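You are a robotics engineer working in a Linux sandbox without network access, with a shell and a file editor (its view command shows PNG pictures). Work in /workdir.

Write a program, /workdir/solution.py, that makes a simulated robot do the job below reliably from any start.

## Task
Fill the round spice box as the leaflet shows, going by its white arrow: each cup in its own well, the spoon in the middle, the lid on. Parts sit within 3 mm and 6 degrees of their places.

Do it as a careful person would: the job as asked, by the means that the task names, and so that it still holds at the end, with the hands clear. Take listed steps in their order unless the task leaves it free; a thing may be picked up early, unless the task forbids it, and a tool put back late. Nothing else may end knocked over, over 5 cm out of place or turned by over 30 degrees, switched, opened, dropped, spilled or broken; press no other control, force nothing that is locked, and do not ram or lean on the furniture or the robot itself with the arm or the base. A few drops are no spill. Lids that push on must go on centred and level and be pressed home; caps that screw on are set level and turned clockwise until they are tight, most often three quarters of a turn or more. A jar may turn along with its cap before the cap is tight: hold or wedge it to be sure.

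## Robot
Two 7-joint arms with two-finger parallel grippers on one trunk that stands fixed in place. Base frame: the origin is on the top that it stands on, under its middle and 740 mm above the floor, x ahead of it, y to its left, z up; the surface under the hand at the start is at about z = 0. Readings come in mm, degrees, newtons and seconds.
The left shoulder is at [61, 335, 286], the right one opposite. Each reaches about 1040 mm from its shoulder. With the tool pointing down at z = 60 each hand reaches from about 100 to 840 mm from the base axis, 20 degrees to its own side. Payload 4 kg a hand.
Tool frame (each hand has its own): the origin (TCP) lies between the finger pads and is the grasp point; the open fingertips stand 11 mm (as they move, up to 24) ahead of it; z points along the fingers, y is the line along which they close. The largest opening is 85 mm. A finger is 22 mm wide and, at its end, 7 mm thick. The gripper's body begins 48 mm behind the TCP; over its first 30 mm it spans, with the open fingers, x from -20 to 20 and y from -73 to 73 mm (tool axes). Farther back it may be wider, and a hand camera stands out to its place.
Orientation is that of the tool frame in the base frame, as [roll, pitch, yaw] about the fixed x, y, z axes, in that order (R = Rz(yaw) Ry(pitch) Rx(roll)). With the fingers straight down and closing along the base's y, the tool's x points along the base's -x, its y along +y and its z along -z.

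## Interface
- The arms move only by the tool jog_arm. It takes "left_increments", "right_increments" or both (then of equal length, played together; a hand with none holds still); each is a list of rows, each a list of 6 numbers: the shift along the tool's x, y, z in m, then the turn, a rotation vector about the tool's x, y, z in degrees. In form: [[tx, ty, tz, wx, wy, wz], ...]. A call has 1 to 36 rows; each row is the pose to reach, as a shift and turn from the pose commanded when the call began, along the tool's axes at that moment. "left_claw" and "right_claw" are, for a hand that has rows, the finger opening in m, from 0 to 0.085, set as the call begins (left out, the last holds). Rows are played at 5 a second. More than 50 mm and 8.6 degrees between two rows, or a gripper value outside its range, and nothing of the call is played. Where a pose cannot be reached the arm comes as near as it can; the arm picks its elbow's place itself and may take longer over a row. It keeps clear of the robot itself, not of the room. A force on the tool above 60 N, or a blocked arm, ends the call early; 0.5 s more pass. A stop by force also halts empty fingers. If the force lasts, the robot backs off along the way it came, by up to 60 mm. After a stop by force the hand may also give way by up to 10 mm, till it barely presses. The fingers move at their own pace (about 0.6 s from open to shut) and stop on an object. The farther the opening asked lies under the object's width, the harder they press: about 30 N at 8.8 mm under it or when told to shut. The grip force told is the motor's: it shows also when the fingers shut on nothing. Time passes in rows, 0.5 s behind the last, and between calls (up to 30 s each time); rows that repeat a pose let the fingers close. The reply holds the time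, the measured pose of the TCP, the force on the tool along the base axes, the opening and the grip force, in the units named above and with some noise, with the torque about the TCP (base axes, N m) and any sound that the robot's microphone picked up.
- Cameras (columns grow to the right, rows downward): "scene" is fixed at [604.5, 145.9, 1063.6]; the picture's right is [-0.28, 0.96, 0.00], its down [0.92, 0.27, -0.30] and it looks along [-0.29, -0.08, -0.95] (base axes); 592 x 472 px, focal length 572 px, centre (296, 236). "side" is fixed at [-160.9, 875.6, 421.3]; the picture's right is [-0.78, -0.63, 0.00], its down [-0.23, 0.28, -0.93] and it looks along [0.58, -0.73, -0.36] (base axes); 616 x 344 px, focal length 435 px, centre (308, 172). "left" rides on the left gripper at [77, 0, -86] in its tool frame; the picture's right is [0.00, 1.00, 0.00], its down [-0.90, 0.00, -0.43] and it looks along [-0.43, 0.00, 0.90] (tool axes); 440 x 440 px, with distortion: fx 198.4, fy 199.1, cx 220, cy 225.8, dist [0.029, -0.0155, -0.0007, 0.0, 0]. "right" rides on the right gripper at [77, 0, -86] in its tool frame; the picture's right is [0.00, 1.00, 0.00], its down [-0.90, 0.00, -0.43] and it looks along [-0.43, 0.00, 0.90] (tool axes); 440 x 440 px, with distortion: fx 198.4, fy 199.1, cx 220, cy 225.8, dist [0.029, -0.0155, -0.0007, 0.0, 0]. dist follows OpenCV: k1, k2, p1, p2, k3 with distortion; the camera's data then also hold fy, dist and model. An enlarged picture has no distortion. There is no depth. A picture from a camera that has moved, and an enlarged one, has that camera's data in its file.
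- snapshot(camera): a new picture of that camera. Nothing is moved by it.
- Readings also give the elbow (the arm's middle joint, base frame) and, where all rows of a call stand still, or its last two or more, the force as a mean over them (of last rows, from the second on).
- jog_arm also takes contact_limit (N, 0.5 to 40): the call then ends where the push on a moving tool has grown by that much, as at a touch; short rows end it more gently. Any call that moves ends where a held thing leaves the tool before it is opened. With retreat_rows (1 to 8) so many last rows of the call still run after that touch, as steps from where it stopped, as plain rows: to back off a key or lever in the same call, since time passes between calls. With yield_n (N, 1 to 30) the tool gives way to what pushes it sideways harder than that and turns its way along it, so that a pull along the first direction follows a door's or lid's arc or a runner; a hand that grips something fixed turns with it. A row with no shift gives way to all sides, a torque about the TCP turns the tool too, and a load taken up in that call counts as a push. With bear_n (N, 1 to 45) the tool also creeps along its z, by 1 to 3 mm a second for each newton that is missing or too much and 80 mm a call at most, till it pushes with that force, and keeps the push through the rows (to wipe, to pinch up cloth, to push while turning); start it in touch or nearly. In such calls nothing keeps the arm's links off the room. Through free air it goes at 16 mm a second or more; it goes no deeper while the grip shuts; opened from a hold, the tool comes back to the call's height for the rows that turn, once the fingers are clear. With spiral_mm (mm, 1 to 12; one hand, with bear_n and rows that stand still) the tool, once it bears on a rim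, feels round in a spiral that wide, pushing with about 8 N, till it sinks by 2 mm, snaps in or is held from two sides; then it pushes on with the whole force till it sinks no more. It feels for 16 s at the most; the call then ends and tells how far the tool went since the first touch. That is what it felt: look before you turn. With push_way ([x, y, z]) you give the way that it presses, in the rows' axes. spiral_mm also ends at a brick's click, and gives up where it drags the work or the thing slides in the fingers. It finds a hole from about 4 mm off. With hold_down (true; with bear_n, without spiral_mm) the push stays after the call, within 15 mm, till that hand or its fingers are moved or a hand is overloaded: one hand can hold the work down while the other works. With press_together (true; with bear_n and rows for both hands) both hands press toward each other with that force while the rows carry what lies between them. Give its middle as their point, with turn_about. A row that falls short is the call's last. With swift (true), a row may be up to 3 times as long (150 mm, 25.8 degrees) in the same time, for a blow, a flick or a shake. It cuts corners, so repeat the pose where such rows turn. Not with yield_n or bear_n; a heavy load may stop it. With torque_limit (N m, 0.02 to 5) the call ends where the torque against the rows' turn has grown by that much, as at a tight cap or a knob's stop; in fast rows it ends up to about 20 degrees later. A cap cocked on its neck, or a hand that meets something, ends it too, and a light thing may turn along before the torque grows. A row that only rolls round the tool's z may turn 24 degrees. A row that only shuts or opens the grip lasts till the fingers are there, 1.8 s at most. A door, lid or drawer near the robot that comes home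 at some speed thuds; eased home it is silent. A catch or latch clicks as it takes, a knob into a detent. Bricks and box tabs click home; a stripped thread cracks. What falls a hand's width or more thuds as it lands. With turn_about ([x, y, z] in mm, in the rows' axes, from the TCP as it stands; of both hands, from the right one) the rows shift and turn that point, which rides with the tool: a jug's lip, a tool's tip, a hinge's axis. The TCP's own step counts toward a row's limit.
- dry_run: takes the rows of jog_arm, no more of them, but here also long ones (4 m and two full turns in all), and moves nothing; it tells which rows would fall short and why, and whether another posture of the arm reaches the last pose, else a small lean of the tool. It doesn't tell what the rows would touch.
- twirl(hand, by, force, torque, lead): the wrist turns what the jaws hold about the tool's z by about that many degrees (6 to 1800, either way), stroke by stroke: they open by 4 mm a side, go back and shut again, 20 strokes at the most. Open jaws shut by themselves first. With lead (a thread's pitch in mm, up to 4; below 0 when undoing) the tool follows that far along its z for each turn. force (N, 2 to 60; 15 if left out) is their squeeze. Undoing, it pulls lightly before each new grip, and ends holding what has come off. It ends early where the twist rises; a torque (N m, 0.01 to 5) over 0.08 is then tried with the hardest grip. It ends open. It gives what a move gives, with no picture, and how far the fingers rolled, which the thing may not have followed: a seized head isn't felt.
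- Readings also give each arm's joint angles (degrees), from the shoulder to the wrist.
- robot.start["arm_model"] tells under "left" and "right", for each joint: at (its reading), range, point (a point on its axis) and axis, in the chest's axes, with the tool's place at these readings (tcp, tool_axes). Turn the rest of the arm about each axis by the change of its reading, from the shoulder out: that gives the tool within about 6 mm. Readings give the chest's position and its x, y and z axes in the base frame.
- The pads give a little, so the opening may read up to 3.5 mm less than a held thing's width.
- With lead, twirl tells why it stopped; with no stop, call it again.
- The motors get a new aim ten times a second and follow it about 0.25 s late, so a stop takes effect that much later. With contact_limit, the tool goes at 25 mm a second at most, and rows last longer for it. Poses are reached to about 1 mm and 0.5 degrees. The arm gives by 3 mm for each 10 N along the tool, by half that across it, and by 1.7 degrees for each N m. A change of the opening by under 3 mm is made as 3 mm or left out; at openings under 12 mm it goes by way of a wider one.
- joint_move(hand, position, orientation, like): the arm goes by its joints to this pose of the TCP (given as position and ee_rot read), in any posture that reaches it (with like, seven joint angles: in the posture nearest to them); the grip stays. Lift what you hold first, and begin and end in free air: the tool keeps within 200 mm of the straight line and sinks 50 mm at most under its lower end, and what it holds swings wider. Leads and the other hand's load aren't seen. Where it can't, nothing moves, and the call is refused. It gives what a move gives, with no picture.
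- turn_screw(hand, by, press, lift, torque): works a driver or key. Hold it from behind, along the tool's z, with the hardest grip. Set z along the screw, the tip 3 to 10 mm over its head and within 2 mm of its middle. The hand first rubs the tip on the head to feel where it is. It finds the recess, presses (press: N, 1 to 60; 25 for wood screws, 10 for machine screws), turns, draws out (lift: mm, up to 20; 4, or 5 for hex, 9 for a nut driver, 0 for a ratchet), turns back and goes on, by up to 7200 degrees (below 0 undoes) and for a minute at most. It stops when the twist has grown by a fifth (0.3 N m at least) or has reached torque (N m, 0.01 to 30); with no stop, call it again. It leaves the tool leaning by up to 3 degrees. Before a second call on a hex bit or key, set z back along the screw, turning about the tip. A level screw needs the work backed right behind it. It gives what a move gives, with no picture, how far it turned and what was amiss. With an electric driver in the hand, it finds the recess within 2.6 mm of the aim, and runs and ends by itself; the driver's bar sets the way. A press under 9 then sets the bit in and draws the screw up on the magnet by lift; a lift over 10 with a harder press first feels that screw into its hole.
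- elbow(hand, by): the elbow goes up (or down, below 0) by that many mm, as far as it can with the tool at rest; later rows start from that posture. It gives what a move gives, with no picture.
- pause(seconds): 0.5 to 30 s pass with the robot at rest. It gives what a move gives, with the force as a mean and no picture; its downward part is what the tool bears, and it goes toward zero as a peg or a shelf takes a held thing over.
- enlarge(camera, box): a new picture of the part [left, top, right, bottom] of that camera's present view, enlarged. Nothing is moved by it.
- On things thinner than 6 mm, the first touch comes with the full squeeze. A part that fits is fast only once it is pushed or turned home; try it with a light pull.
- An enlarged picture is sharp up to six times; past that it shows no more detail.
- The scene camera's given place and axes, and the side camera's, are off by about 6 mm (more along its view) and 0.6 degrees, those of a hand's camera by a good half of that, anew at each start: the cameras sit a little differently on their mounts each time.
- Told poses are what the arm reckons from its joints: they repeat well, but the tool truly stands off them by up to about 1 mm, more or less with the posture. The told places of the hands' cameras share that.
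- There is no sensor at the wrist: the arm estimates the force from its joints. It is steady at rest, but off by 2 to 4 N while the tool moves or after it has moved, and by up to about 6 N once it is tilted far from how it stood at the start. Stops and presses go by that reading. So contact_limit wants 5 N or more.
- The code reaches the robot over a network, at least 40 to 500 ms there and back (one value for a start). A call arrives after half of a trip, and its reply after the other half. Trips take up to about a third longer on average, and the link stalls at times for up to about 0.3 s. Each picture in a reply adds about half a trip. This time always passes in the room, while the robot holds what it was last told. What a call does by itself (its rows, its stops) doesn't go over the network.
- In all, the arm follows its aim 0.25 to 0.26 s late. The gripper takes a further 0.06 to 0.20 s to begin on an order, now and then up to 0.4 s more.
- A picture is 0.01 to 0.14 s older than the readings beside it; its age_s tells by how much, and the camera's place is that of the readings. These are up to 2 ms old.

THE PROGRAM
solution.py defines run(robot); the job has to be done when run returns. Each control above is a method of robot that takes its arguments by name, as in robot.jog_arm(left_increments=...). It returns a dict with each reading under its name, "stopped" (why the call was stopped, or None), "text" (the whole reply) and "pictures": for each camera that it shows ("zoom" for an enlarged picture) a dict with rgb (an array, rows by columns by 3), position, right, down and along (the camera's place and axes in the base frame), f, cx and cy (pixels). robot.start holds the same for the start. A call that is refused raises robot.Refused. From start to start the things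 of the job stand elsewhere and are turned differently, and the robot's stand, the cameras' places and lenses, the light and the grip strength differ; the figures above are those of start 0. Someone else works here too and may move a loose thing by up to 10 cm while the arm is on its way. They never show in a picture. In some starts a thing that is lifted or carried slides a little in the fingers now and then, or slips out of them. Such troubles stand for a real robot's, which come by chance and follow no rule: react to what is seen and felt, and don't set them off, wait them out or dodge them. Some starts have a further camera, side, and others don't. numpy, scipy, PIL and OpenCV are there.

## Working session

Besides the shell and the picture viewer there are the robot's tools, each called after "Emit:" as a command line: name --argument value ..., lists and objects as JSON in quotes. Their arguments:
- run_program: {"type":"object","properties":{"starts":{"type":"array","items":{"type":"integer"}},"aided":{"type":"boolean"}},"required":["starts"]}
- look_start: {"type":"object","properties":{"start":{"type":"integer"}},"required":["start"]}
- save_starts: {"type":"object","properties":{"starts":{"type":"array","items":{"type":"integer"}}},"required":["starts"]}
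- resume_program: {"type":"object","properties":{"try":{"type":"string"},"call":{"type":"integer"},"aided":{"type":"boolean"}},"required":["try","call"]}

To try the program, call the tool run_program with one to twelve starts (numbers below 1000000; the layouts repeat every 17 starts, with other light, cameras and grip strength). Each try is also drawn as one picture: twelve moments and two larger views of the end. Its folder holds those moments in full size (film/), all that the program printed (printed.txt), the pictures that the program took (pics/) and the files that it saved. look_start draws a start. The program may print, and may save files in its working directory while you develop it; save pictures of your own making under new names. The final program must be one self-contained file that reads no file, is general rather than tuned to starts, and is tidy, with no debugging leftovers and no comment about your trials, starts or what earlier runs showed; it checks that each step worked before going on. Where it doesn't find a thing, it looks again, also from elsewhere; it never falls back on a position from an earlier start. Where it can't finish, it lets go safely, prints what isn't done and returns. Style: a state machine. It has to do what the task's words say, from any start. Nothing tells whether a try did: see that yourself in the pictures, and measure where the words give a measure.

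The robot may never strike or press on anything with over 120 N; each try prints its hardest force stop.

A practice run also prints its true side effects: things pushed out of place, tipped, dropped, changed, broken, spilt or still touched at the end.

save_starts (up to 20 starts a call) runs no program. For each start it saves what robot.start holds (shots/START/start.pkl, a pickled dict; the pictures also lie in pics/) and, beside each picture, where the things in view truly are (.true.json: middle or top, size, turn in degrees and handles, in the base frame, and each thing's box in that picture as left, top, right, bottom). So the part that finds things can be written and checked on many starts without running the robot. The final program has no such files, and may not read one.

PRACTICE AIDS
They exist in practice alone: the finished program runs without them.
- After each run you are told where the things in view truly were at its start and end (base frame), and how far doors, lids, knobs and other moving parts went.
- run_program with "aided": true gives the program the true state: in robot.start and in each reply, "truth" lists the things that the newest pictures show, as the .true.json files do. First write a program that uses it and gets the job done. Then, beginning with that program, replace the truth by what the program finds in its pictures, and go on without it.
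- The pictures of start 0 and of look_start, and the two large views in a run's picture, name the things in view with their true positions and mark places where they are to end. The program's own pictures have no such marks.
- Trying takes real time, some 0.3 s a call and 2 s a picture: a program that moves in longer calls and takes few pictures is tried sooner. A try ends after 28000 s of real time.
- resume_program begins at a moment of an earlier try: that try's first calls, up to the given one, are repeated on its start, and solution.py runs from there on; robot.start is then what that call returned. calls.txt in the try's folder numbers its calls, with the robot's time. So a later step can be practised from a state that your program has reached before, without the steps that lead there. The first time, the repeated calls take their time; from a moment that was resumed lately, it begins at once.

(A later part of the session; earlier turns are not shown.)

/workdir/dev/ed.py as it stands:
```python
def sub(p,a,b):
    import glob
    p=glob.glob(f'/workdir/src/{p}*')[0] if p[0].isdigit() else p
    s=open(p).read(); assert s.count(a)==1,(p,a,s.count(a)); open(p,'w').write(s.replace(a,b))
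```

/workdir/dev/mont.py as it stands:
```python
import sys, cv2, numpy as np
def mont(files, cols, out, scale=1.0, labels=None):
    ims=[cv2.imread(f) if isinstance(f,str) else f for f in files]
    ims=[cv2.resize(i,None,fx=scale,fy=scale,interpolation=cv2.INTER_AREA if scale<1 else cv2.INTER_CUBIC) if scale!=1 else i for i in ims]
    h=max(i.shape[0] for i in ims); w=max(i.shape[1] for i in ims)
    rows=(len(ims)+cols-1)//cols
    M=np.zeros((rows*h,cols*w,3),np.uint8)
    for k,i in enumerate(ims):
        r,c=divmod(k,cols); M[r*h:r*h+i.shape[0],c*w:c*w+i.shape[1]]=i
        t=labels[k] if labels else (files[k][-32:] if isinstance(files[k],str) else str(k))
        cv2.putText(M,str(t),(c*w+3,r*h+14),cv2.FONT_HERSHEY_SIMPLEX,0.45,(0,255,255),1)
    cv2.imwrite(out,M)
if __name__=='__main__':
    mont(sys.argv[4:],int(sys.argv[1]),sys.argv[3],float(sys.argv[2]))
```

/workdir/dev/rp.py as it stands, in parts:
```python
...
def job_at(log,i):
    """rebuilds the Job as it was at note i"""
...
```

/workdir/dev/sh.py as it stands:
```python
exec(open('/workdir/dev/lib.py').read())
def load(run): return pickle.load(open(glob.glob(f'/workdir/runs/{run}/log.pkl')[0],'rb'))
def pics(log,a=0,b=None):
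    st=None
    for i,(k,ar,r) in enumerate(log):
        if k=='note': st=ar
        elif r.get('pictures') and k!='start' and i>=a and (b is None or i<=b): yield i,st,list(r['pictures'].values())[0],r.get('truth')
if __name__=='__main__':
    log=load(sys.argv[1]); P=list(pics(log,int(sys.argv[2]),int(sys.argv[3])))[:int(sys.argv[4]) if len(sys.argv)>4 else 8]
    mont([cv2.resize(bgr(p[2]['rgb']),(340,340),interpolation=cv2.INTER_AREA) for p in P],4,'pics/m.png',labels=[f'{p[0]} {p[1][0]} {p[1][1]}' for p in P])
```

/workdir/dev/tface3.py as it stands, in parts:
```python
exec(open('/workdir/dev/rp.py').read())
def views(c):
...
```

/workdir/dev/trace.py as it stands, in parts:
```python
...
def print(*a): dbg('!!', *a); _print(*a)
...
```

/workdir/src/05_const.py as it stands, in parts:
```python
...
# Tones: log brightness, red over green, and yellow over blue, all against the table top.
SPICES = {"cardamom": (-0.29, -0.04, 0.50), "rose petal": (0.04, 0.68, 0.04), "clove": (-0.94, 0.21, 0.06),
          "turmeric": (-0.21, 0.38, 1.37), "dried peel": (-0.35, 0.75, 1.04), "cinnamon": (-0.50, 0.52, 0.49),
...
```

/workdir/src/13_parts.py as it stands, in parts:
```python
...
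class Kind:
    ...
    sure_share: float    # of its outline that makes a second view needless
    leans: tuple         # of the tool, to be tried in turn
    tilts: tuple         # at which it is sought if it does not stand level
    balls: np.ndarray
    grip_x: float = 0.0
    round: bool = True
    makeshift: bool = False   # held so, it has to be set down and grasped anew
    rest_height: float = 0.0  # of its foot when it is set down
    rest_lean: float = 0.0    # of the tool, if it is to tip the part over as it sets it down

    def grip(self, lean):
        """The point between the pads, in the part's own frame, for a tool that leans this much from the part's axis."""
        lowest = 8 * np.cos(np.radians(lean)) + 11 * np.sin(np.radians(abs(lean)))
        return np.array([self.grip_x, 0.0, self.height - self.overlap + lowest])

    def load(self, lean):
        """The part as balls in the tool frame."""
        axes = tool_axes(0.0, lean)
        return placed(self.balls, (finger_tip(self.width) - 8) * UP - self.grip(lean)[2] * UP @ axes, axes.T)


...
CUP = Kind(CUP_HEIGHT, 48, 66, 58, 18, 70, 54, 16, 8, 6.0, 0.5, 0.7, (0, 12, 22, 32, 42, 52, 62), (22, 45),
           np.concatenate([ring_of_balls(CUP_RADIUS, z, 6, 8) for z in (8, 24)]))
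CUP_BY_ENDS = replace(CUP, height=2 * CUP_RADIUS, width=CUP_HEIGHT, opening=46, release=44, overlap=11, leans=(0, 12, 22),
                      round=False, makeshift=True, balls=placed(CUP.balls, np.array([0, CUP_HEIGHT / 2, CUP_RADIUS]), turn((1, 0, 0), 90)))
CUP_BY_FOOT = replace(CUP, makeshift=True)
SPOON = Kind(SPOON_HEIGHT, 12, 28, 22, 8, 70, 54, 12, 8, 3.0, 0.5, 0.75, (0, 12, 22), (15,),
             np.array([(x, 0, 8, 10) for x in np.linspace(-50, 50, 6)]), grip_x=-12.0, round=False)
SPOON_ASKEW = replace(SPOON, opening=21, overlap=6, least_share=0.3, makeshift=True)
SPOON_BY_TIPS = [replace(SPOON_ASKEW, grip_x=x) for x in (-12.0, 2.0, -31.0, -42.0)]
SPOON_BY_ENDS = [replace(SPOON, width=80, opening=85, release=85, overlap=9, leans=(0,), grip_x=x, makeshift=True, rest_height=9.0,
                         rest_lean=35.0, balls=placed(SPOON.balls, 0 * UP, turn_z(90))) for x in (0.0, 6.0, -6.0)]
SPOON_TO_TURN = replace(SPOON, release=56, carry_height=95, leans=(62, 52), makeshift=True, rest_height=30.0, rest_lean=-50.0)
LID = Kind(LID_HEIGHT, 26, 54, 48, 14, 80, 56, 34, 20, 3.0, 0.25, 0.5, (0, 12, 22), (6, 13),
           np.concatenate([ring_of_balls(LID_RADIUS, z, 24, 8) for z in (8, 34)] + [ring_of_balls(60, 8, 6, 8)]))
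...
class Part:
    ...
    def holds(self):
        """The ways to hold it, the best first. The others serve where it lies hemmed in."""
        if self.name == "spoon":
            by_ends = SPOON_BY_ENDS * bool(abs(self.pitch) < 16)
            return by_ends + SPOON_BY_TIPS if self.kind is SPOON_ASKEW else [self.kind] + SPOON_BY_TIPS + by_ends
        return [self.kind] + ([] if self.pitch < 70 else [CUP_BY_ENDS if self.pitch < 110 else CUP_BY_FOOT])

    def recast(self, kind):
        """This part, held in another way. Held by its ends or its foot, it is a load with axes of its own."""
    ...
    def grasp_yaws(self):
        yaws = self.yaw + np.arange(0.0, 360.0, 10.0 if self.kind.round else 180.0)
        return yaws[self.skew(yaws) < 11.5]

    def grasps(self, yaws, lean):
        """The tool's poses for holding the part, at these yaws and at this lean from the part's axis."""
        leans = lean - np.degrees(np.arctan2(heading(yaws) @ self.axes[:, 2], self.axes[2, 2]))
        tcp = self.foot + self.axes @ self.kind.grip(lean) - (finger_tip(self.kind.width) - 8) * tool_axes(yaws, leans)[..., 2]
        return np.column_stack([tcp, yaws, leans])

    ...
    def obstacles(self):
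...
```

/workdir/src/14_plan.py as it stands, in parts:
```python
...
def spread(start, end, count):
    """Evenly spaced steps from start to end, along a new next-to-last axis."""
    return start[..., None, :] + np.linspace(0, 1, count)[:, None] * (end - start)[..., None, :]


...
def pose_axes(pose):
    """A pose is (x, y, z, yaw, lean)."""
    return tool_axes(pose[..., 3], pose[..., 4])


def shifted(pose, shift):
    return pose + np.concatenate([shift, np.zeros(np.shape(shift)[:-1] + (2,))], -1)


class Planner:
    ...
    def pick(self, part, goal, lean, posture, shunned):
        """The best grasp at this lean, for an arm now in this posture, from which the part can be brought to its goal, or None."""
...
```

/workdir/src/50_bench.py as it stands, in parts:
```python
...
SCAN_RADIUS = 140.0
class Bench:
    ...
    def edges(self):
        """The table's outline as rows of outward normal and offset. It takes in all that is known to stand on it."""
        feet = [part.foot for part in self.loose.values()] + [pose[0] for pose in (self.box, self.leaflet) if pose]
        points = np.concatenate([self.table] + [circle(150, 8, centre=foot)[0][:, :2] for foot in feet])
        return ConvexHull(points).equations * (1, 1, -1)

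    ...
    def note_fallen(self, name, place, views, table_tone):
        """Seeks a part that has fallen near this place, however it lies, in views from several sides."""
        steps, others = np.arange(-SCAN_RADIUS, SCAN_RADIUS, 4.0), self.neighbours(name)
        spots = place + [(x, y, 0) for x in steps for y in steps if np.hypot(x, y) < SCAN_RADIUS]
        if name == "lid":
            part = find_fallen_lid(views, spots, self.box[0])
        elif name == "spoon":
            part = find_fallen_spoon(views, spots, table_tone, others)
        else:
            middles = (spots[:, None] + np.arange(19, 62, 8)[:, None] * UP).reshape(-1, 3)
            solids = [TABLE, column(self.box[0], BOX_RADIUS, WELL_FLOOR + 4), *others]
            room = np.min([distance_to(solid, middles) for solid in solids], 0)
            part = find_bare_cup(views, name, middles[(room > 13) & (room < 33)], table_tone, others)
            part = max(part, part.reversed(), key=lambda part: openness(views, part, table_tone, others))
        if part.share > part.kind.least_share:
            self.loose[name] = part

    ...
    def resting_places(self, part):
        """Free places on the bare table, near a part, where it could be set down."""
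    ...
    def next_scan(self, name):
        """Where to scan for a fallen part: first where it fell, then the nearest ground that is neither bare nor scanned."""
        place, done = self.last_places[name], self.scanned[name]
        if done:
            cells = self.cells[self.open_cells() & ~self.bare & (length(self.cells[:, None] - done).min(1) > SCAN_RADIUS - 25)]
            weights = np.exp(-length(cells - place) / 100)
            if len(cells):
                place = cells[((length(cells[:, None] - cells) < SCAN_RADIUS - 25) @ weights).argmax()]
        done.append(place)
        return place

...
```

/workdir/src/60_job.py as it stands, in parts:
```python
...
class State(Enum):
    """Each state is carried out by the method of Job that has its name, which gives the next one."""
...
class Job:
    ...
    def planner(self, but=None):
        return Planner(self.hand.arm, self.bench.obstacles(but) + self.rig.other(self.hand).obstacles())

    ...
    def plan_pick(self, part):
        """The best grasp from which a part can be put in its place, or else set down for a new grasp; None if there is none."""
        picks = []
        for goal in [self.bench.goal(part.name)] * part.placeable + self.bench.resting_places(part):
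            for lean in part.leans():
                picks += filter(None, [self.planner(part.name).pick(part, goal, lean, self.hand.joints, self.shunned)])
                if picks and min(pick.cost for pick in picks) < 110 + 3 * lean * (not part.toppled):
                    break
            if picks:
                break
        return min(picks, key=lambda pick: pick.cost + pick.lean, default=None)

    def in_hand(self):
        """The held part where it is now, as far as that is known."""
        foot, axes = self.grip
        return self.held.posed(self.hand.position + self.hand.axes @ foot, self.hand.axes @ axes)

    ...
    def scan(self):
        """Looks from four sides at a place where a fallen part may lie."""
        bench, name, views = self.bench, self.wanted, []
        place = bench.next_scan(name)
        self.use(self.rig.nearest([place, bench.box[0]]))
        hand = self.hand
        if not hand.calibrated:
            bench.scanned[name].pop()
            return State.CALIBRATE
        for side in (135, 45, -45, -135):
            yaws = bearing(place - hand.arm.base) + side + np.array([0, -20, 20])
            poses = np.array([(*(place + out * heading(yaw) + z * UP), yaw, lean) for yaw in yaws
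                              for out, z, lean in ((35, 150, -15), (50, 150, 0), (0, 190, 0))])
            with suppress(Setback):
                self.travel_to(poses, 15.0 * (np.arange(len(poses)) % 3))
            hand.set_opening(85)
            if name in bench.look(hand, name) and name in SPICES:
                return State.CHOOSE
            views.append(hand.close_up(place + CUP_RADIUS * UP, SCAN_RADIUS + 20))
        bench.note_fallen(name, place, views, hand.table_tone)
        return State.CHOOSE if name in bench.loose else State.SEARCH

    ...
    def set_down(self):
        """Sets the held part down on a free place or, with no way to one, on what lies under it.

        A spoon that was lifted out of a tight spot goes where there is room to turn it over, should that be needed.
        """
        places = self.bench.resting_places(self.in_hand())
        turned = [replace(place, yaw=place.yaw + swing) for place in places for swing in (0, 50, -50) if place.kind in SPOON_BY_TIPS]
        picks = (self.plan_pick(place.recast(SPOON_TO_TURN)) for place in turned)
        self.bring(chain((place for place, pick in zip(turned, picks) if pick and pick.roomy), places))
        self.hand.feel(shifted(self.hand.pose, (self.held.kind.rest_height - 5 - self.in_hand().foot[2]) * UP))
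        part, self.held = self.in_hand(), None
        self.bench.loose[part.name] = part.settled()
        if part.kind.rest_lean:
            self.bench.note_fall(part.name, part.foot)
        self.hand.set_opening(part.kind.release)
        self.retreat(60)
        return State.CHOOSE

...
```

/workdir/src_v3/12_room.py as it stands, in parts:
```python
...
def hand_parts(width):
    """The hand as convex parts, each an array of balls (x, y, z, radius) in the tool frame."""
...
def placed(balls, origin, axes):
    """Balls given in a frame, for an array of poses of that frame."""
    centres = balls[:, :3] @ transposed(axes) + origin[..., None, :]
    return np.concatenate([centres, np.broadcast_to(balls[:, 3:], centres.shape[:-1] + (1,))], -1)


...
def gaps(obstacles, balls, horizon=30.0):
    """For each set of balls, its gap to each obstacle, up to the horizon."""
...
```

```bash
cd /workdir && export OMP_NUM_THREADS=1 && cat > /tmp/e.py <<'E'
exec(open('/workdir/dev/ed.py').read())
sub('60','''        if not hand.calibrated:
            bench.scanned[name].pop()
            return State.CALIBRATE
''','''        if not hand.calibrated:
            return State.CALIBRATE
''')
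sub('50','''        done.append(place)
''','')
sub('50','''        steps, others = np.arange(-SCAN_RADIUS''','''        self.scanned[name].append(place)
        steps, others = np.arange(-SCAN_RADIUS''')
sub('60','''        A spoon that was lifted out of a tight spot goes where there is room to turn it over, should that be needed.
''','''        A part that was lifted out of a tight spot goes where there is room to turn it over, should that be needed.
''')
sub('60','''        places = self.bench.resting_places(self.in_hand())
        turned = [replace(place, yaw=place.yaw + swing) for place in places for swing in (0, 50, -50) if place.kind in SPOON_BY_TIPS]
        picks = (self.plan_pick(place.recast(SPOON_TO_TURN)) for place in turned)
''','''        places, sequel = self.bench.resting_places(self.in_hand()), self.held.kind.sequel
        turned = [replace(place, yaw=place.yaw + swing) for place in places for swing in (0, 50, -50, 100, -100) if sequel]
        picks = (self.plan_pick(place.recast(sequel)) for place in turned)
''')
sub('13','''    rest_lean: float = 0.0    # of the tool, if it is to tip the part over as it sets it down
''','''    rest_lean: float = 0.0    # of the tool, if it is to tip the part over as it sets it down
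    sequel: "Kind" = None     # the hold that needs room where it is set down
''')
sub('13','''overlap=11, leans=(0, 12, 22),
                      round=False, makeshift=True, balls''','''overlap=11, leans=(0, 12, -12, 22, -22),
                      round=False, makeshift=True, sequel=CUP, balls''')
t='SPOON_TO_TURN = replace(SPOON, release=56, carry_height=95, leans=(62, 52), makeshift=True, rest_height=30.0, rest_lean=-50.0)\n'
sub('13',t,'')
sub('13','SPOON_ASKEW = replace(SPOON, opening=21, overlap=6, least_share=0.3, makeshift=True)\n',t+'SPOON_ASKEW = replace(SPOON, opening=21, overlap=6, least_share=0.3, makeshift=True, sequel=SPOON_TO_TURN)\n')
sub('60','110 + 3 * lean * (not','110 + 3 * abs(lean) * (not')
sub('60','pick.cost + pick.lean,','pick.cost + abs(pick.lean),')
E
python /tmp/e.py; cat dev/lib.py | head -20; cat > /tmp/t1.py <<'E'
exec(open('/workdir/dev/rp.py').read())
log=load('032_start369')
for i in (62,82):
    j=job_at(log,i); p=j.bench.loose['cardamom']
    print(i,p.foot,p.yaw,p.pitch, j.hand.name, j.bench.leaflet[0], j.bench.edges().round(1).tolist())
    for kind in p.holds():
        pk=j.plan_pick(p.recast(kind)); print('  ',kind.width, pk and (pk.grasp,pk.lean,pk.crowding,pk.cost))
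    q=p.recast(CUP_BY_ENDS); pl=j.planner('cardamom')
    for lean in (0,12,-12,22,-22,-35,35):
        g=q.grasps(q.grasp_yaws(),lean); h=shifted(g,-70*pose_axes(g)[...,2]); poses=spread(h,g,4)
        balls = placed(np.concatenate(hand_parts(46)), poses[..., :3], pose_axes(poses)); G=gaps(pl.obstacles,balls).min(-2)
        print(lean,[(round(x[3]),round(y.min()),pl.obstacles[y.argmin()][0]) for x,y in zip(g,G)])
log=load('032_start366')
for i in (75,97):
    j=job_at(log,i)
    for place in j.bench.resting_places(j.in_hand()):
        out=[]
        for sw in (0,50,-50,100,-100):
            pk=j.plan_pick(replace(place,yaw=place.yaw+sw).recast(CUP)); out.append(pk and (pk.lean,round(pk.crowding),round(pk.cost)))
        print(i,place.foot,out)
E
python /tmp/t1.py
```

```text
import glob,pickle,json,sys,os
for f in sorted(glob.glob('/workdir/src/*.py')): exec(compile(open(f).read(),f,'exec'))
sys.path.insert(0,'/workdir/dev')
from mont import mont
np.set_printoptions(precision=2,suppress=True,linewidth=200)
def start(s): return pickle.load(open(f'/workdir/shots/{s}/start.pkl','rb'))
def truth(s):
    T={}
    for c in ('scene','left','right','side'):
        try:
            for t in json.load(open(f'/workdir/shots/{s}/pics/000_{c}.true.json'))['things']: T.setdefault(t['name'],t)
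        except FileNotFoundError: pass
    return T
def loadpic(path):
    d=json.load(open(path[:-4]+'.json')); d['rgb']=cv2.imread(path)[...,::-1].copy(); return d
def bgr(im,g=1.0): return np.clip(255*(np.clip(im,0,255)/255.)**g,0,255).astype(np.uint8)[...,::-1].copy()
def shots(run):
    log=pickle.load(open(glob.glob(f'/workdir/runs/{run}*/log.pkl')[0],'rb')); out=[]
    for i,(k,a,r) in enumerate(log):
        if k=='note' and i+1<len(log) and log[i+1][2].get('pictures'): out.append((a[0],a[1],a[2],list(log[i+1][2]['pictures'].values())[0],log[i+1][2].get('truth')))
62 [581.21 182.23  23.17] -6.399887020708975 88.4004220338553 left [537.64 -64.08   2.26] [[1.0, -0.0, 730.5], [0.8, -0.6, 929.7], [-1.0, -0.0, 150.1], [-1.0, -0.3, 230.3], [-0.1, -1.0, 533.5], [0.0, 1.0, 540.5], [1.0, 0.0, 731.4], [0.5, 0.9, 832.3], [-0.7, -0.7, 393.7], [-0.3, -1.0, 506.0], [-0.3, 1.0, 506.2], [-1.0, 0.3, 230.5], [-0.7, 0.7, 393.9]]
   48 None
   32.0 (array([597.77, 186.38,  62.93,  83.6 , -22.  ]), -22, np.float64(13.176615704167451), np.float64(55.27109390492217))
0 [(84, -17, 'block'), (264, -13, 'block')]
12 [(84, -26, 'block'), (264, -12, 'block')]
-12 [(84, -12, 'block'), (264, -26, 'block')]
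22 [(84, -31, 'block'), (264, -2, 'block')]
-22 [(84, 7, 'block'), (264, -31, 'block')]
-35 [(84, 17, 'block'), (264, -31, 'block')]
35 [(84, -30, 'block'), (264, 10, 'block')]
82 [581.21 182.23  23.17] -6.399887020708975 88.4004220338553 right [537.64 -64.08   2.26] [[1.0, -0.0, 730.5], [0.8, -0.6, 929.7], [-1.0, -0.0, 150.1], [-1.0, -0.3, 230.3], [-0.1, -1.0, 533.5], [0.0, 1.0, 540.5], [1.0, 0.0, 731.4], [0.5, 0.9, 832.3], [-0.7, -0.7, 393.7], [-0.3, -1.0, 506.0], [-0.3, 1.0, 506.2], [-1.0, 0.3, 230.5], [-0.7, 0.7, 393.9]]
   48 None
   32.0 None
0 [(84, -17, 'block'), (264, -13, 'block')]
12 [(84, -26, 'block'), (264, -12, 'block')]
-12 [(84, -12, 'block'), (264, -26, 'block')]
22 [(84, -31, 'block'), (264, -2, 'block')]
-22 [(84, 7, 'block'), (264, -31, 'block')]
-35 [(84, 17, 'block'), (264, -31, 'block')]
35 [(84, -30, 'block'), (264, 10, 'block')]
75 [540. 340.   0.] [None, None, (90.0, 5, 112), None, (90.0, 5, 86)]
75 [540. 220.   0.] [None, None, None, None, (90.0, 6, 139)]
75 [480. 400.   0.] [None, None, None, None, None]
75 [570. 400.   0.] [None, None, None, None, None]
97 [480. 370.   0.] [None, None, (90.0, 9, 66), None, None]
97 [570. 220.   0.] [None, None, None, None, None]
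97 [120. 100.   0.] [None, None, None, None, None]
97 [ 540. -500.    0.] [None, None, None, None, None]
```

```bash
cd /workdir && python - <<'E'
exec(open('/workdir/dev/ed.py').read())
sub('13','leans=(0, 12, -12, 22, -22)','leans=(0, 15, -15, 30, -30)')
E
cat src/*.py dev/trace.py dev/inj_topple.py > solution.py
```

```text
(no output)
```

Emit:
run_program --starts '[366,368,369,370,371]' --aided true

```text
start 366: the program ran to its end; ended at 1606 s after 679 calls; force stops 0; side effects: none; picture: runs/033_start366/film.png
truly, at the start (base frame, mm): spice box middle [303.0, -107.0, 10.0], turned -86.0 degrees; turmeric cup middle [36.0, 199.0, 16.0], turned 86.0 degrees; clove cup middle [416.0, 248.0, 20.0], turned -91.0 degrees; rose petal cup middle [175.0, 254.0, 16.0], turned -133.0 degrees; cardamom cup middle [352.0, 246.0, 20.0], turned 3.0 degrees; chilli cup middle [414.0, 166.0, 20.0], turned -91.0 degrees; rock sugar cup middle [274.0, 160.0, 20.0], turned 146.0 degrees; cinnamon cup middle [331.0, 85.0, 20.0], turned -91.0 degrees; dried peel cup middle [421.0, 67.0, 20.0], turned -162.0 degrees; spice spoon middle [332.0, 167.0, 18.0], turned -91.0 degrees; clear lid middle [338.0, -368.0, 31.0], turned -90.0 degrees; spice box leaflet middle [575.0, -84.0, 133.0], turned -90.0 degrees; cup tray middle [332.0, 167.0, 7.0], turned -91.0 degrees; napkin middle [265.0, 393.0, 20.0], its own corners [[274.0, 407.0, 1.0], [168.0, 337.0, 3.0], [165.0, 433.0, 8.0], [269.0, 368.0, 54.0]], 19% lying open
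truly, at the end (base frame, mm): spice box middle [303.0, -108.0, 10.0], turned -86.0 degrees; turmeric cup middle [337.0, -177.0, 24.0], turned -136.0 degrees; clove cup middle [376.0, -133.0, 24.0], turned -71.0 degrees; rose petal cup middle [372.0, -73.0, 24.0], turned -107.0 degrees; cardamom cup middle [328.0, -34.0, 24.0], turned -20.0 degrees; chilli cup middle [414.0, 165.0, 20.0], turned -91.0 degrees; rock sugar cup middle [535.0, 319.0, 24.0], turned -54.0 degrees; cinnamon cup middle [233.0, -143.0, 24.0], turned -23.0 degrees; dried peel cup middle [278.0, -181.0, 24.0], turned -118.0 degrees; spice spoon middle [342.0, 167.0, 18.0], turned -76.0 degrees; clear lid middle [338.0, -368.0, 31.0], turned -90.0 degrees; napkin middle [265.0, 393.0, 20.0], its own corners [[274.0, 407.0, 1.0], [168.0, 337.0, 3.0], [165.0, 433.0, 8.0], [269.0, 368.0, 54.0]], 19% lying open; cup tray middle [332.0, 167.0, 7.0], turned -91.0 degrees
cardamom: DROP at [302.  80.] [263.0, 82.0, 28.0] tilt 90
clove: DROP at [300. 148.] [243.0, 71.0, 28.0] tilt 90
dried peel: DROP at [303. 146.] [312.0, 137.0, 38.0] tilt 43
dried peel: the left hand has no way to grasp it
dried peel: the right hand has no way to grasp it
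rock sugar: DROP at [ 362. -108.] [359.0, -107.0, 56.0] tilt 0
rock sugar: the right hand has no way to grasp it
rock sugar: the left hand has no way to grasp it
rock sugar: DROP at [ 372. -112.] [372.0, -112.0, 56.0] tilt 0
rock sugar: DROP at [438. 140.] [229.0, 71.0, 28.0] tilt 90
rock sugar: it is not where it was seen
rock sugar: it is not where it was seen
rock sugar: it is not where it was seen
rock sugar: it is not where it was seen
rock sugar: it is not where it was seen
Not done: rock sugar, chilli, spoon, lid

start 368: the program ran to its end; ended at 280 s after 118 calls; force stops 11, the hardest at 60 N; side effects: none; picture: runs/033_start368/film.png
truly, at the start (base frame, mm): spice box middle [358.0, 58.0, 10.0], turned -86.0 degrees; turmeric cup middle [306.0, 240.0, 20.0], turned -90.0 degrees; clove cup middle [470.0, 404.0, 20.0], turned -90.0 degrees; rose petal cup middle [128.0, 455.0, 16.0], turned 115.0 degrees; cardamom cup middle [388.0, 404.0, 20.0], turned -90.0 degrees; chilli cup middle [470.0, 322.0, 20.0], turned -90.0 degrees; rock sugar cup middle [306.0, 372.0, 20.0], turned 176.0 degrees; cinnamon cup middle [388.0, 240.0, 20.0], turned -90.0 degrees; dried peel cup middle [470.0, 240.0, 20.0], turned -90.0 degrees; spice spoon middle [388.0, 322.0, 18.0], turned -90.0 degrees; clear lid middle [379.0, -212.0, 31.0], turned -81.0 degrees; spice box leaflet middle [621.0, 36.0, 133.0], turned -90.0 degrees; napkin middle [315.0, 543.0, 20.0], its own corners [[324.0, 557.0, 1.0], [218.0, 487.0, 3.0], [215.0, 583.0, 8.0], [319.0, 518.0, 54.0]], 19% lying open; cup tray middle [388.0, 322.0, 7.0], turned -90.0 degrees
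truly, at the end (base frame, mm): spice box middle [358.0, 58.0, 10.0], turned -86.0 degrees; turmeric cup middle [306.0, 240.0, 20.0], turned -90.0 degrees; clove cup middle [470.0, 404.0, 20.0], turned -90.0 degrees; rose petal cup middle [128.0, 455.0, 16.0], turned 115.0 degrees; cardamom cup middle [699.0, 473.0, 16.0], turned 75.0 degrees; chilli cup middle [470.0, 322.0, 20.0], turned -90.0 degrees; rock sugar cup middle [306.0, 372.0, 20.0], turned 176.0 degrees; cinnamon cup middle [388.0, 240.0, 20.0], turned -90.0 degrees; dried peel cup middle [470.0, 240.0, 20.0], turned -90.0 degrees; spice spoon middle [388.0, 322.0, 18.0], turned -90.0 degrees; clear lid middle [379.0, -212.0, 31.0], turned -81.0 degrees; napkin middle [315.0, 543.0, 20.0], its own corners [[324.0, 557.0, 1.0], [218.0, 487.0, 3.0], [215.0, 583.0, 8.0], [319.0, 518.0, 54.0]], 19% lying open; cup tray middle [388.0, 322.0, 7.0], turned -90.0 degrees
cardamom: DROP at [341. 385.] [370.0, 391.0, 28.0] tilt 90
cardamom: stopped in row 17 (left hand): the held thing left the tool; the commanded pose is now the measured one
cardamom: the left arm fell short
cardamom: the left arm fell short
cardamom: stopped (left hand): the force on the tool passed its limit at 60 N (the readings are from after the stop); the commanded pose is now the measured one
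cardamom: stopped (left hand): the force on the tool passed its limit at 60 N (the readings are from after the stop); the commanded pose is now the measured one
cardamom: stopped (left hand): the force on the tool passed its limit at 60 N (the readings are from after the stop); the commanded pose is now the measured one
cardamom: stopped (left hand): the force on the tool passed its limit at 60 N (the readings are from after the stop); the commanded pose is now the measured one
cardamom: stopped (left hand): the force on the tool passed its limit at 60 N (the readings are from after the stop); the commanded pose is now the measured one
cardamom: stopped (left hand): the arm was blocked (hand on something outside); the commanded pose is now the measured one
cardamom: stopped (left hand): the force on the tool passed its limit at 60 N (the readings are from after the stop); the commanded pose is now the measured one
cardamom: stopped (left hand): the force on the tool passed its limit at 60 N (the readings are from after the stop); the commanded pose is now the measured one
cardamom: the left arm fell short
cardamom: the left arm fell short
cardamom: the left arm fell short
cardamom: stopped (left hand): the force on the tool passed its limit at 60 N (the readings are from after the stop); the commanded pose is now the measured one
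cardamom: stopped (left hand): the force on the tool passed its limit at 60 N (the readings are from after the stop); the commanded pose is now the measured one
cardamom: stopped (left hand): the force on the tool passed its limit at 60 N (the readings are from after the stop); the commanded pose is now the measured one
cardamom: stopped (left hand): the force on the tool passed its limit at 60 N (the readings are from after the stop); the commanded pose is now the measured one
cardamom: the fingers met something on their way down
Not done: cardamom, rose petal, clove, turmeric, dried peel, cinnamon, rock sugar, chilli, spoon, lid

start 369: the program ran to its end; ended at 1570 s after 769 calls; force stops 0; side effects: spice rock sugar on the floor; picture: runs/033_start369/film.png
truly, at the start (base frame, mm): spice box middle [374.0, -51.0, 10.0], turned -85.0 degrees; turmeric cup middle [212.0, 179.0, 16.0], turned -154.0 degrees; clove cup middle [470.0, 304.0, 20.0], turned -90.0 degrees; rose petal cup middle [306.0, 304.0, 20.0], turned -90.0 degrees; cardamom cup middle [388.0, 304.0, 20.0], turned -90.0 degrees; chilli cup middle [485.0, 209.0, 20.0], turned -161.0 degrees; rock sugar cup middle [174.0, 258.0, 16.0], turned -160.0 degrees; cinnamon cup middle [388.0, 140.0, 20.0], turned -90.0 degrees; dried peel cup middle [470.0, 140.0, 20.0], turned -90.0 degrees; spice spoon middle [388.0, 222.0, 18.0], turned -90.0 degrees; clear lid middle [394.0, -314.0, 31.0], turned -92.0 degrees; spice box leaflet middle [627.0, -59.0, 133.0], turned -89.0 degrees; cup tray middle [388.0, 222.0, 7.0], turned -90.0 degrees; napkin middle [315.0, 443.0, 20.0], its own corners [[324.0, 457.0, 1.0], [218.0, 387.0, 3.0], [215.0, 483.0, 8.0], [319.0,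 418.0, 54.0]], 19% lying open
truly, at the end (base frame, mm): spice box middle [374.0, -51.0, 10.0], turned -85.0 degrees; turmeric cup middle [409.0, -121.0, 24.0], turned -66.0 degrees; clove cup middle [447.0, -75.0, 24.0], turned -154.0 degrees; rose petal cup middle [443.0, -16.0, 24.0], turned -96.0 degrees; cardamom cup middle [398.0, 23.0, 24.0], turned -131.0 degrees; chilli cup middle [485.0, 207.0, 20.0], turned -161.0 degrees; rock sugar cup middle [-237.0, 715.0, -724.0], turned -78.0 degrees; cinnamon cup middle [304.0, -87.0, 24.0], turned -174.0 degrees; dried peel cup middle [350.0, -126.0, 24.0], turned -9.0 degrees; spice spoon middle [388.0, 220.0, 18.0], turned -90.0 degrees; clear lid middle [394.0, -314.0, 31.0], turned -92.0 degrees; napkin middle [315.0, 443.0, 20.0], its own corners [[324.0, 457.0, 1.0], [218.0, 387.0, 3.0], [215.0, 483.0, 8.0], [319.0, 418.0, 54.0]], 19% lying open; cup tray middle [388.0, 220.0, 7.0], turned -90.0 degrees
cardamom: stopped in row 4 (left hand): the held thing left the tool; the commanded pose is now the measured one
clove: DROP at [509. 223.] [585.0, 239.0, 16.0] tilt 180
clove: it is not where it was seen
dried peel: DROP at [423. 138.] [451.0, 119.0, 28.0] tilt 90
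rock sugar: DROP at [ 301. -114.] [233.0, -146.0, 26.0] tilt 88
rock sugar: it is not where it was seen
rock sugar: it is not where it was seen
rock sugar: it is not where it was seen
rock sugar: the right hand has no way to grasp it
rock sugar: the left hand has no way to grasp it
rock sugar: it is not where it was seen
rock sugar: the right hand has no way to grasp it
rock sugar: the left hand has no way to grasp it
rock sugar: it is not where it was seen
rock sugar: the right hand has no way to grasp it
rock sugar: the left hand has no way to grasp it
rock sugar: the right hand has no way to grasp it
rock sugar: the left hand has no way to grasp it
Not done: rock sugar, chilli, spoon, lid

start 370: the program ran to its end; ended at 1411 s after 671 calls; force stops 0; side effects: none; picture: runs/033_start370/film.png
truly, at the start (base frame, mm): spice box middle [318.0, -2.0, 10.0], turned -89.0 degrees; turmeric cup middle [256.0, 190.0, 20.0], turned -90.0 degrees; clove cup middle [420.0, 354.0, 20.0], turned -90.0 degrees; rose petal cup middle [256.0, 354.0, 20.0], turned -90.0 degrees; cardamom cup middle [338.0, 354.0, 20.0], turned -90.0 degrees; chilli cup middle [395.0, 287.0, 20.0], turned 105.0 degrees; rock sugar cup middle [269.0, 282.0, 20.0], turned 148.0 degrees; cinnamon cup middle [338.0, 190.0, 20.0], turned -90.0 degrees; dried peel cup middle [420.0, 190.0, 20.0], turned -90.0 degrees; spice spoon middle [338.0, 272.0, 18.0], turned -90.0 degrees; clear lid middle [319.0, -257.0, 31.0], turned -90.0 degrees; spice box leaflet middle [570.0, 2.0, 133.0], turned -90.0 degrees; cup tray middle [338.0, 272.0, 7.0], turned -90.0 degrees; napkin middle [265.0, 493.0, 20.0], its own corners [[274.0, 507.0, 1.0], [168.0, 437.0, 3.0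], [165.0, 533.0, 8.0], [269.0, 468.0, 54.0]], 19% lying open
truly, at the end (base frame, mm): spice box middle [318.0, -3.0, 10.0], turned -90.0 degrees; turmeric cup middle [348.0, -75.0, 24.0], turned -179.0 degrees; clove cup middle [390.0, -33.0, 24.0], turned 34.0 degrees; rose petal cup middle [389.0, 27.0, 24.0], turned -119.0 degrees; cardamom cup middle [347.0, 70.0, 24.0], turned -137.0 degrees; chilli cup middle [395.0, 287.0, 20.0], turned 105.0 degrees; rock sugar cup middle [269.0, 282.0, 20.0], turned 148.0 degrees; cinnamon cup middle [73.0, 41.0, 24.0], turned 117.0 degrees; dried peel cup middle [288.0, -75.0, 24.0], turned -43.0 degrees; spice spoon middle [338.0, 272.0, 18.0], turned -90.0 degrees; clear lid middle [320.0, -257.0, 31.0], turned -90.0 degrees; napkin middle [265.0, 493.0, 20.0], its own corners [[274.0, 507.0, 1.0], [168.0, 437.0, 3.0], [165.0, 533.0, 8.0], [269.0, 468.0, 54.0]], 19% lying open; cup tray middle [338.0, 272.0, 7.0], turned -90.0 degrees
clove: DROP at [421. 292.] [439.0, 294.0, 32.0] tilt 58
dried peel: DROP at [407. 260.] [422.0, 221.0, 28.0] tilt 90
cinnamon: DROP at [ 281. -109.] [212.0, -91.0, 16.0] tilt 0
cinnamon: DROP at [324. -72.] [322.0, -71.0, 56.0] tilt 0
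cinnamon: DROP at [318.  70.] [287.0, 70.0, 32.0] tilt 89
cinnamon: it is not where it was seen
cinnamon: it is not where it was seen
cinnamon: it is not where it was seen
cinnamon: it is not where it was seen
cinnamon: it is not where it was seen
cinnamon: it is not where it was seen
cinnamon: the right hand has no way to grasp it
cinnamon: the left hand has no way to grasp it
cinnamon: it is not where it was seen
cinnamon: stopped in row 9 (right hand): the held thing left the tool; the commanded pose is now the measured one
cinnamon: it is not where it was seen
cinnamon: it is not where it was seen
Not done: cinnamon, rock sugar, chilli, spoon, lid

start 371: the program ran to its end; ended at 1066 s after 493 calls; force stops 0; side effects: none; picture: runs/033_start371/film.png
truly, at the start (base frame, mm): spice box middle [383.0, -155.0, 10.0], turned -88.0 degrees; turmeric cup middle [306.0, 40.0, 20.0], turned -90.0 degrees; clove cup middle [470.0, 204.0, 20.0], turned -90.0 degrees; rose petal cup middle [168.0, 263.0, 16.0], turned -67.0 degrees; cardamom cup middle [407.0, 202.0, 20.0], turned -84.0 degrees; chilli cup middle [449.0, 128.0, 20.0], turned 24.0 degrees; rock sugar cup middle [85.0, 231.0, 16.0], turned 44.0 degrees; cinnamon cup middle [388.0, 40.0, 20.0], turned -90.0 degrees; dried peel cup middle [470.0, 40.0, 20.0], turned -90.0 degrees; spice spoon middle [388.0, 122.0, 18.0], turned -90.0 degrees; clear lid middle [371.0, -410.0, 31.0], turned -91.0 degrees; spice box leaflet middle [620.0, -148.0, 133.0], turned -90.0 degrees; cup tray middle [388.0, 122.0, 7.0], turned -90.0 degrees; napkin middle [315.0, 343.0, 20.0], its own corners [[324.0, 357.0, 1.0], [218.0, 287.0, 3.0], [215.0, 383.0, 8.0], [319.0, 318.0, 54.0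]], 19% lying open
truly, at the end (base frame, mm): spice box middle [383.0, -155.0, 10.0], turned -88.0 degrees; turmeric cup middle [415.0, -225.0, 24.0], turned -160.0 degrees; clove cup middle [456.0, -182.0, 24.0], turned 139.0 degrees; rose petal cup middle [454.0, -122.0, 24.0], turned 142.0 degrees; cardamom cup middle [410.0, -82.0, 24.0], turned -115.0 degrees; chilli cup middle [351.0, -84.0, 24.0], turned 88.0 degrees; rock sugar cup middle [309.0, -128.0, 24.0], turned -160.0 degrees; cinnamon cup middle [312.0, -187.0, 24.0], turned -158.0 degrees; dried peel cup middle [356.0, -228.0, 24.0], turned -62.0 degrees; spice spoon middle [383.0, -154.0, 22.0], turned -87.0 degrees; clear lid middle [384.0, -155.0, 43.0], turned -45.0 degrees; napkin middle [315.0, 343.0, 20.0], its own corners [[324.0, 357.0, 1.0], [218.0, 287.0, 3.0], [215.0, 383.0, 8.0], [319.0, 318.0, 54.0]], 19% lying open; cup tray middle [388.0, 122.0, 7.0], turned -90.0 degrees
clove: DROP at [456.  11.] [490.0, -40.0, 24.0] tilt 90
cinnamon: DROP at [ 420. -141.] [415.0, -139.0, 46.0] tilt 35
cinnamon: it is not where it was seen
cinnamon: the right hand has no way to grasp it
cinnamon: the left hand has no way to grasp it
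rock sugar: DROP at [ 423. -142.] [418.0, -145.0, 46.0] tilt 36
rock sugar: the right hand has no way to grasp it
rock sugar: the left hand has no way to grasp it
rock sugar: the right hand has no way to grasp it
rock sugar: the left hand has no way to grasp it
chilli: DROP at [417. -53.] [421.0, -15.0, 26.0] tilt 151
The box is filled and its lid is on.
```

```bash
cd /workdir && grep -v "^      \(fit_box\|held\|measure\)" runs/033_start368/out.txt | cut -c1-150 | head -50; echo; grep -v "^      \(fit_box\|held\)" runs/033_start366/out.txt | cut -c1-150 | awk '/DROP at .438/{f=1} f' | head -70
```

```text
1 t=15 cpu=11.6 leaflet survey wells ['cardamom', 'rose petal', 'clove', 'turmeric', 'dried peel', 'cinnamon', 'rock sugar', 'chilli'] missing []
6 t=52 cpu=5.1 cardamom calibrate [-2.27, -2.16, 0.89, 0.21, -0.09, 0.0] [357.3  59.2   0. ]
21 t=62 cpu=0.5 cardamom approach [390.4 407.9  38.  230.    0. ] lean 0 CUP crowd 14 cost 69
24 t=62 cpu=0.6 cardamom inspect [386.5 404.6   4.8] yaw -120 pitch 0
27 t=73 cpu=0.1 cardamom grasp 
33 t=78 cpu=0.3 cardamom carry 
!! cardamom: DROP at [341. 385.] [370.0, 391.0, 28.0] tilt 90
38 t=81 cpu=0.9 cardamom recover 
      toppled [369.3 392.3  28.2] yaw 3 pitch 90 share 0.72
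      openness yaw 3: 1.00
      openness yaw 183: -1.00
42 t=119 cpu=8.0 cardamom scan middle [369.3 392.3  28.2] yaw 3 pitch 90
60 t=129 cpu=0.5 cardamom approach [369.3 392.3  65.2 272.8   0. ] lean 0 CUP_BY_ENDS crowd 6 cost 42
      openness yaw 183: 0.00
      openness yaw 3: 0.00
63 t=136 cpu=1.5 cardamom inspect [353.4 391.8  27.7] yaw 3 pitch 90
69 t=146 cpu=0.0 cardamom grasp 
74 t=146 cpu=0.0 cardamom carry 
   # 77 jog_arm stopped: stopped in row 17 (left hand): the held thing left the tool; the commanded pose is now the measured one
75 t=152 cpu=1.4 cardamom set_down 
!! cardamom: stopped in row 17 (left hand): the held thing left the tool; the commanded pose is now the measured one
78 t=154 cpu=1.2 cardamom recover 
82 t=159 cpu=0.9 cardamom approach [697.6 474.1  37.1 300.    0. ] lean 0 CUP crowd 5 cost 63
!! cardamom: the left arm fell short
   # 85 jog_arm stopped: stopped in row 7 (left hand): the arm was blocked (hand on something outside); the commanded pose is now the measured one
84 t=162 cpu=0.7 cardamom recover 
88 t=169 cpu=0.9 cardamom approach [695.5 471.5  37.4 230.    0. ] lean 0 CUP crowd 5 cost 58
!! cardamom: the left arm fell short
91 t=172 cpu=0.5 cardamom recover 
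   # 96 joint_move stopped: stopped (left hand): the force on the tool passed its limit at 60 N (the readings are from after the stop); the commanded 
95 t=175 cpu=0.7 cardamom approach [697.3 474.1  37.2 250.    0. ] lean 0 CUP crowd 5 cost 62
!! cardamom: stopped (left hand): the force on the tool passed its limit at 60 N (the readings are from after the stop); the commanded pose is now the
97 t=178 cpu=0.6 cardamom recover 
   # 102 joint_move stopped: stopped (left hand): the force on the tool passed its limit at 60 N (the readings are from after the stop); the commanded
101 t=181 cpu=0.7 cardamom approach [697.7 474.6  37.3 230.    0. ] lean 0 CUP crowd 5 cost 55
!! cardamom: stopped (left hand): the force on the tool passed its limit at 60 N (the readings are from after the stop); the commanded pose is now the
103 t=181 cpu=0.7 cardamom recover 
   # 107 joint_move stopped: stopped (left hand): the force on the tool passed its limit at 60 N (the readings are from after the stop); the commanded
106 t=187 cpu=0.7 cardamom approach [697.7 474.3  37.2 330.    0. ] lean 0 CUP crowd 5 cost 65
!! cardamom: stopped (left hand): the force on the tool passed its limit at 60 N (the readings are from after the stop); the commanded pose is now the
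108 t=189 cpu=1.9 cardamom recover 
   # 113 joint_move stopped: stopped (left hand): the force on the tool passed its limit at 60 N (the readings are from after the stop); the commanded
112 t=195 cpu=1.2 cardamom approach [698.2 474.6  37.3 260.    0. ] lean 0 CUP crowd 5 cost 65
!! cardamom: stopped (left hand): the force on the tool passed its limit at 60 N (the readings are from after the stop); the commanded pose is now the
114 t=195 cpu=0.8 cardamom recover 
   # 118 joint_move stopped: stopped (left hand): the force on the tool passed its limit at 60 N (the readings are from after the stop); the commanded
117 t=198 cpu=0.9 cardamom approach [698.1 474.4  37.1 280.    0. ] lean 0 CUP crowd 5 cost 63
!! cardamom: stopped (left hand): the force on the tool passed its limit at 60 N (the readings are from after the stop); the commanded pose is now the
119 t=198 cpu=0.6 cardamom recover 
   # 123 joint_move stopped: stopped (left hand): the arm was blocked (hand on something outside); the commanded pose is now the measured one

!! rock sugar: DROP at [438. 140.] [229.0, 71.0, 28.0] tilt 90
509 t=832 cpu=0.8 rock sugar recover 
      toppled [511.1  38.   18.3] yaw 97 pitch 45 share 0.43
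      openness yaw 97: 1.00
      openness yaw 277: 0.00
513 t=871 cpu=6.8 rock sugar scan 
535 t=886 cpu=1.9 rock sugar search 
541 t=904 cpu=1.1 rock sugar scan middle [249.4 143.2  54.1] yaw 0 pitch 0
547 t=911 cpu=0.7 rock sugar approach [249.4 143.2  73.8 330.    0. ] lean 0 CUP crowd 5 cost 90
      measure at [251.7 143.   36.2] d=[ 0.6 -0.5 -0.5] rot=[ 0.  0. -0.] share=0.07
      measure at [266.1 126.3  49.3] d=[ 0.5 -0.3  1.2] rot=[ 0.6 -0.9  0.7] share=0.11
550 t=917 cpu=3.7 rock sugar inspect 
!! rock sugar: it is not where it was seen
556 t=922 cpu=1.6 rock sugar recover 
      toppled [231.1 344.3  25.8] yaw 1 pitch 47 share 0.34
      openness yaw 1: 1.00
      openness yaw 181: 0.00
560 t=950 cpu=6.7 rock sugar scan 
577 t=959 cpu=3.7 rock sugar search 
      toppled [229.5  71.9  27.7] yaw 87 pitch 89 share 0.59
      openness yaw 87: 1.00
      openness yaw 267: -0.53
581 t=995 cpu=9.2 rock sugar scan middle [229.5  71.9  27.7] yaw 87 pitch 89
600 t=1007 cpu=1.9 rock sugar approach [229.5  71.9  64.6 356.8   0. ] lean 0 CUP_BY_ENDS crowd 4 cost 24
      measure at [227.7  55.6  25.5] d=[-0.3 -0.2 -0.5] rot=[-0.3  0.   0.2] share=0.69
      measure at [228.4  55.8  26.8] d=[ 0.2 -0.   0.7] rot=[-0.2  0.  -0. ] share=0.70
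      openness yaw 267: 0.00
      openness yaw 87: 0.00
603 t=1013 cpu=1.7 rock sugar inspect [228.4  55.8  26.8] yaw 87 pitch 89
609 t=1023 cpu=0.0 rock sugar grasp 
614 t=1023 cpu=0.0 rock sugar carry 
615 t=1038 cpu=2.9 rock sugar set_down 
621 t=1045 cpu=0.5 rock sugar approach [ 139.9  110.4   37.3 -223.4  -14. ] lean 76 CUP crowd 6 cost 41
      measure at [161.8  89.7  24.7] d=[-0.  0. -0.] rot=[0.1 0.1 0.1] share=0.19
      measure at [161.7  88.3  24.9] d=[-0.  -0.9  0.2] rot=[-0.2 -0.2 -0.6] share=0.13
      openness yaw 316: 0.00
      openness yaw 136: -1.00
624 t=1050 cpu=0.9 rock sugar inspect 
!! rock sugar: it is not where it was seen
630 t=1053 cpu=1.1 rock sugar recover 
      toppled [140.5  91.6  23.9] yaw 137 pitch 89 share 0.67
      openness yaw 137: -1.00
      openness yaw 317: -0.72
634 t=1095 cpu=7.0 rock sugar scan middle [140.5  91.6  23.9] yaw 317 pitch 91
655 t=1117 cpu=3.4 rock sugar approach [137.7  88.6  62.9 406.7  15. ] lean 15 CUP_BY_ENDS crowd 13 cost 94
      measure at [128.9 102.2  23.1] d=[ 0.  -0.1 -0.2] rot=[-0.1 -0.1 -0.1] share=0.78
      measure at [128.8 102.2  22.9] d=[ 0.  -0.1  0.1] rot=[-0.1 -0.1  0. ] share=0.74
      openness yaw 136: 0.00
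      openness yaw -44: 0.00
658 t=1122 cpu=0.8 rock sugar inspect [128.8 102.2  22.9] yaw -44 pitch 91
664 t=1132 cpu=0.0 rock sugar grasp 
669 t=1132 cpu=0.0 rock sugar carry 
670 t=1154 cpu=7.6 rock sugar set_down 
677 t=1172 cpu=1.6 rock sugar approach [520.  300.7  37.3 -33.5 -14. ] lean 76 CUP crowd 6 cost 283
      measure at [500.9 324.8  23.2] d=[ 0.3 -0.1  0.5] rot=[-0.  -0.  -0.3] share=0.72
      measure at [500.8 324.8  23.2] d=[ 0.2 -0.1  0.3] rot=[ 0.   0.  -0.1] share=0.76
      openness yaw 137: 0.00
      openness yaw -43: -1.00
683 t=1177 cpu=0.7 rock sugar inspect [524.1 302.9  23.3] yaw 137 pitch 90
689 t=1188 cpu=2.5 rock sugar approach [512.5 313.9  60.2 226.9   0. ] lean 0 CUP_BY_ENDS crowd 4 cost 35
      measure at [525.1 302.7  22.8] d=[-0.  -0.  -0.3] rot=[ 0.   0.1 -0.2] share=0.95
      measure at [525.2 302.6  22.3] d=[ 0.1  0.  -0.3] rot=[-0. -0. -0.] share=0.71
      openness yaw 317: 0.00
      openness yaw 137: 0.00
692 t=1194 cpu=0.7 rock sugar inspect [525.2 302.6  22.3] yaw 137 pitch 90
698 t=1203 cpu=0.0 rock sugar grasp 
703 t=1203 cpu=0.0 rock sugar carry 
704 t=1220 cpu=4.4 rock sugar set_down 
710 t=1228 cpu=0.6 rock sugar approach [480.  378.8  37.7  86.9   0. ] lean 90 CUP crowd 6 cost 46
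      measure at [477.  353.4  24.5] d=[-0.1 -0.1  0.2] rot=[ 0.1 -0.   0.5] share=0.22
```

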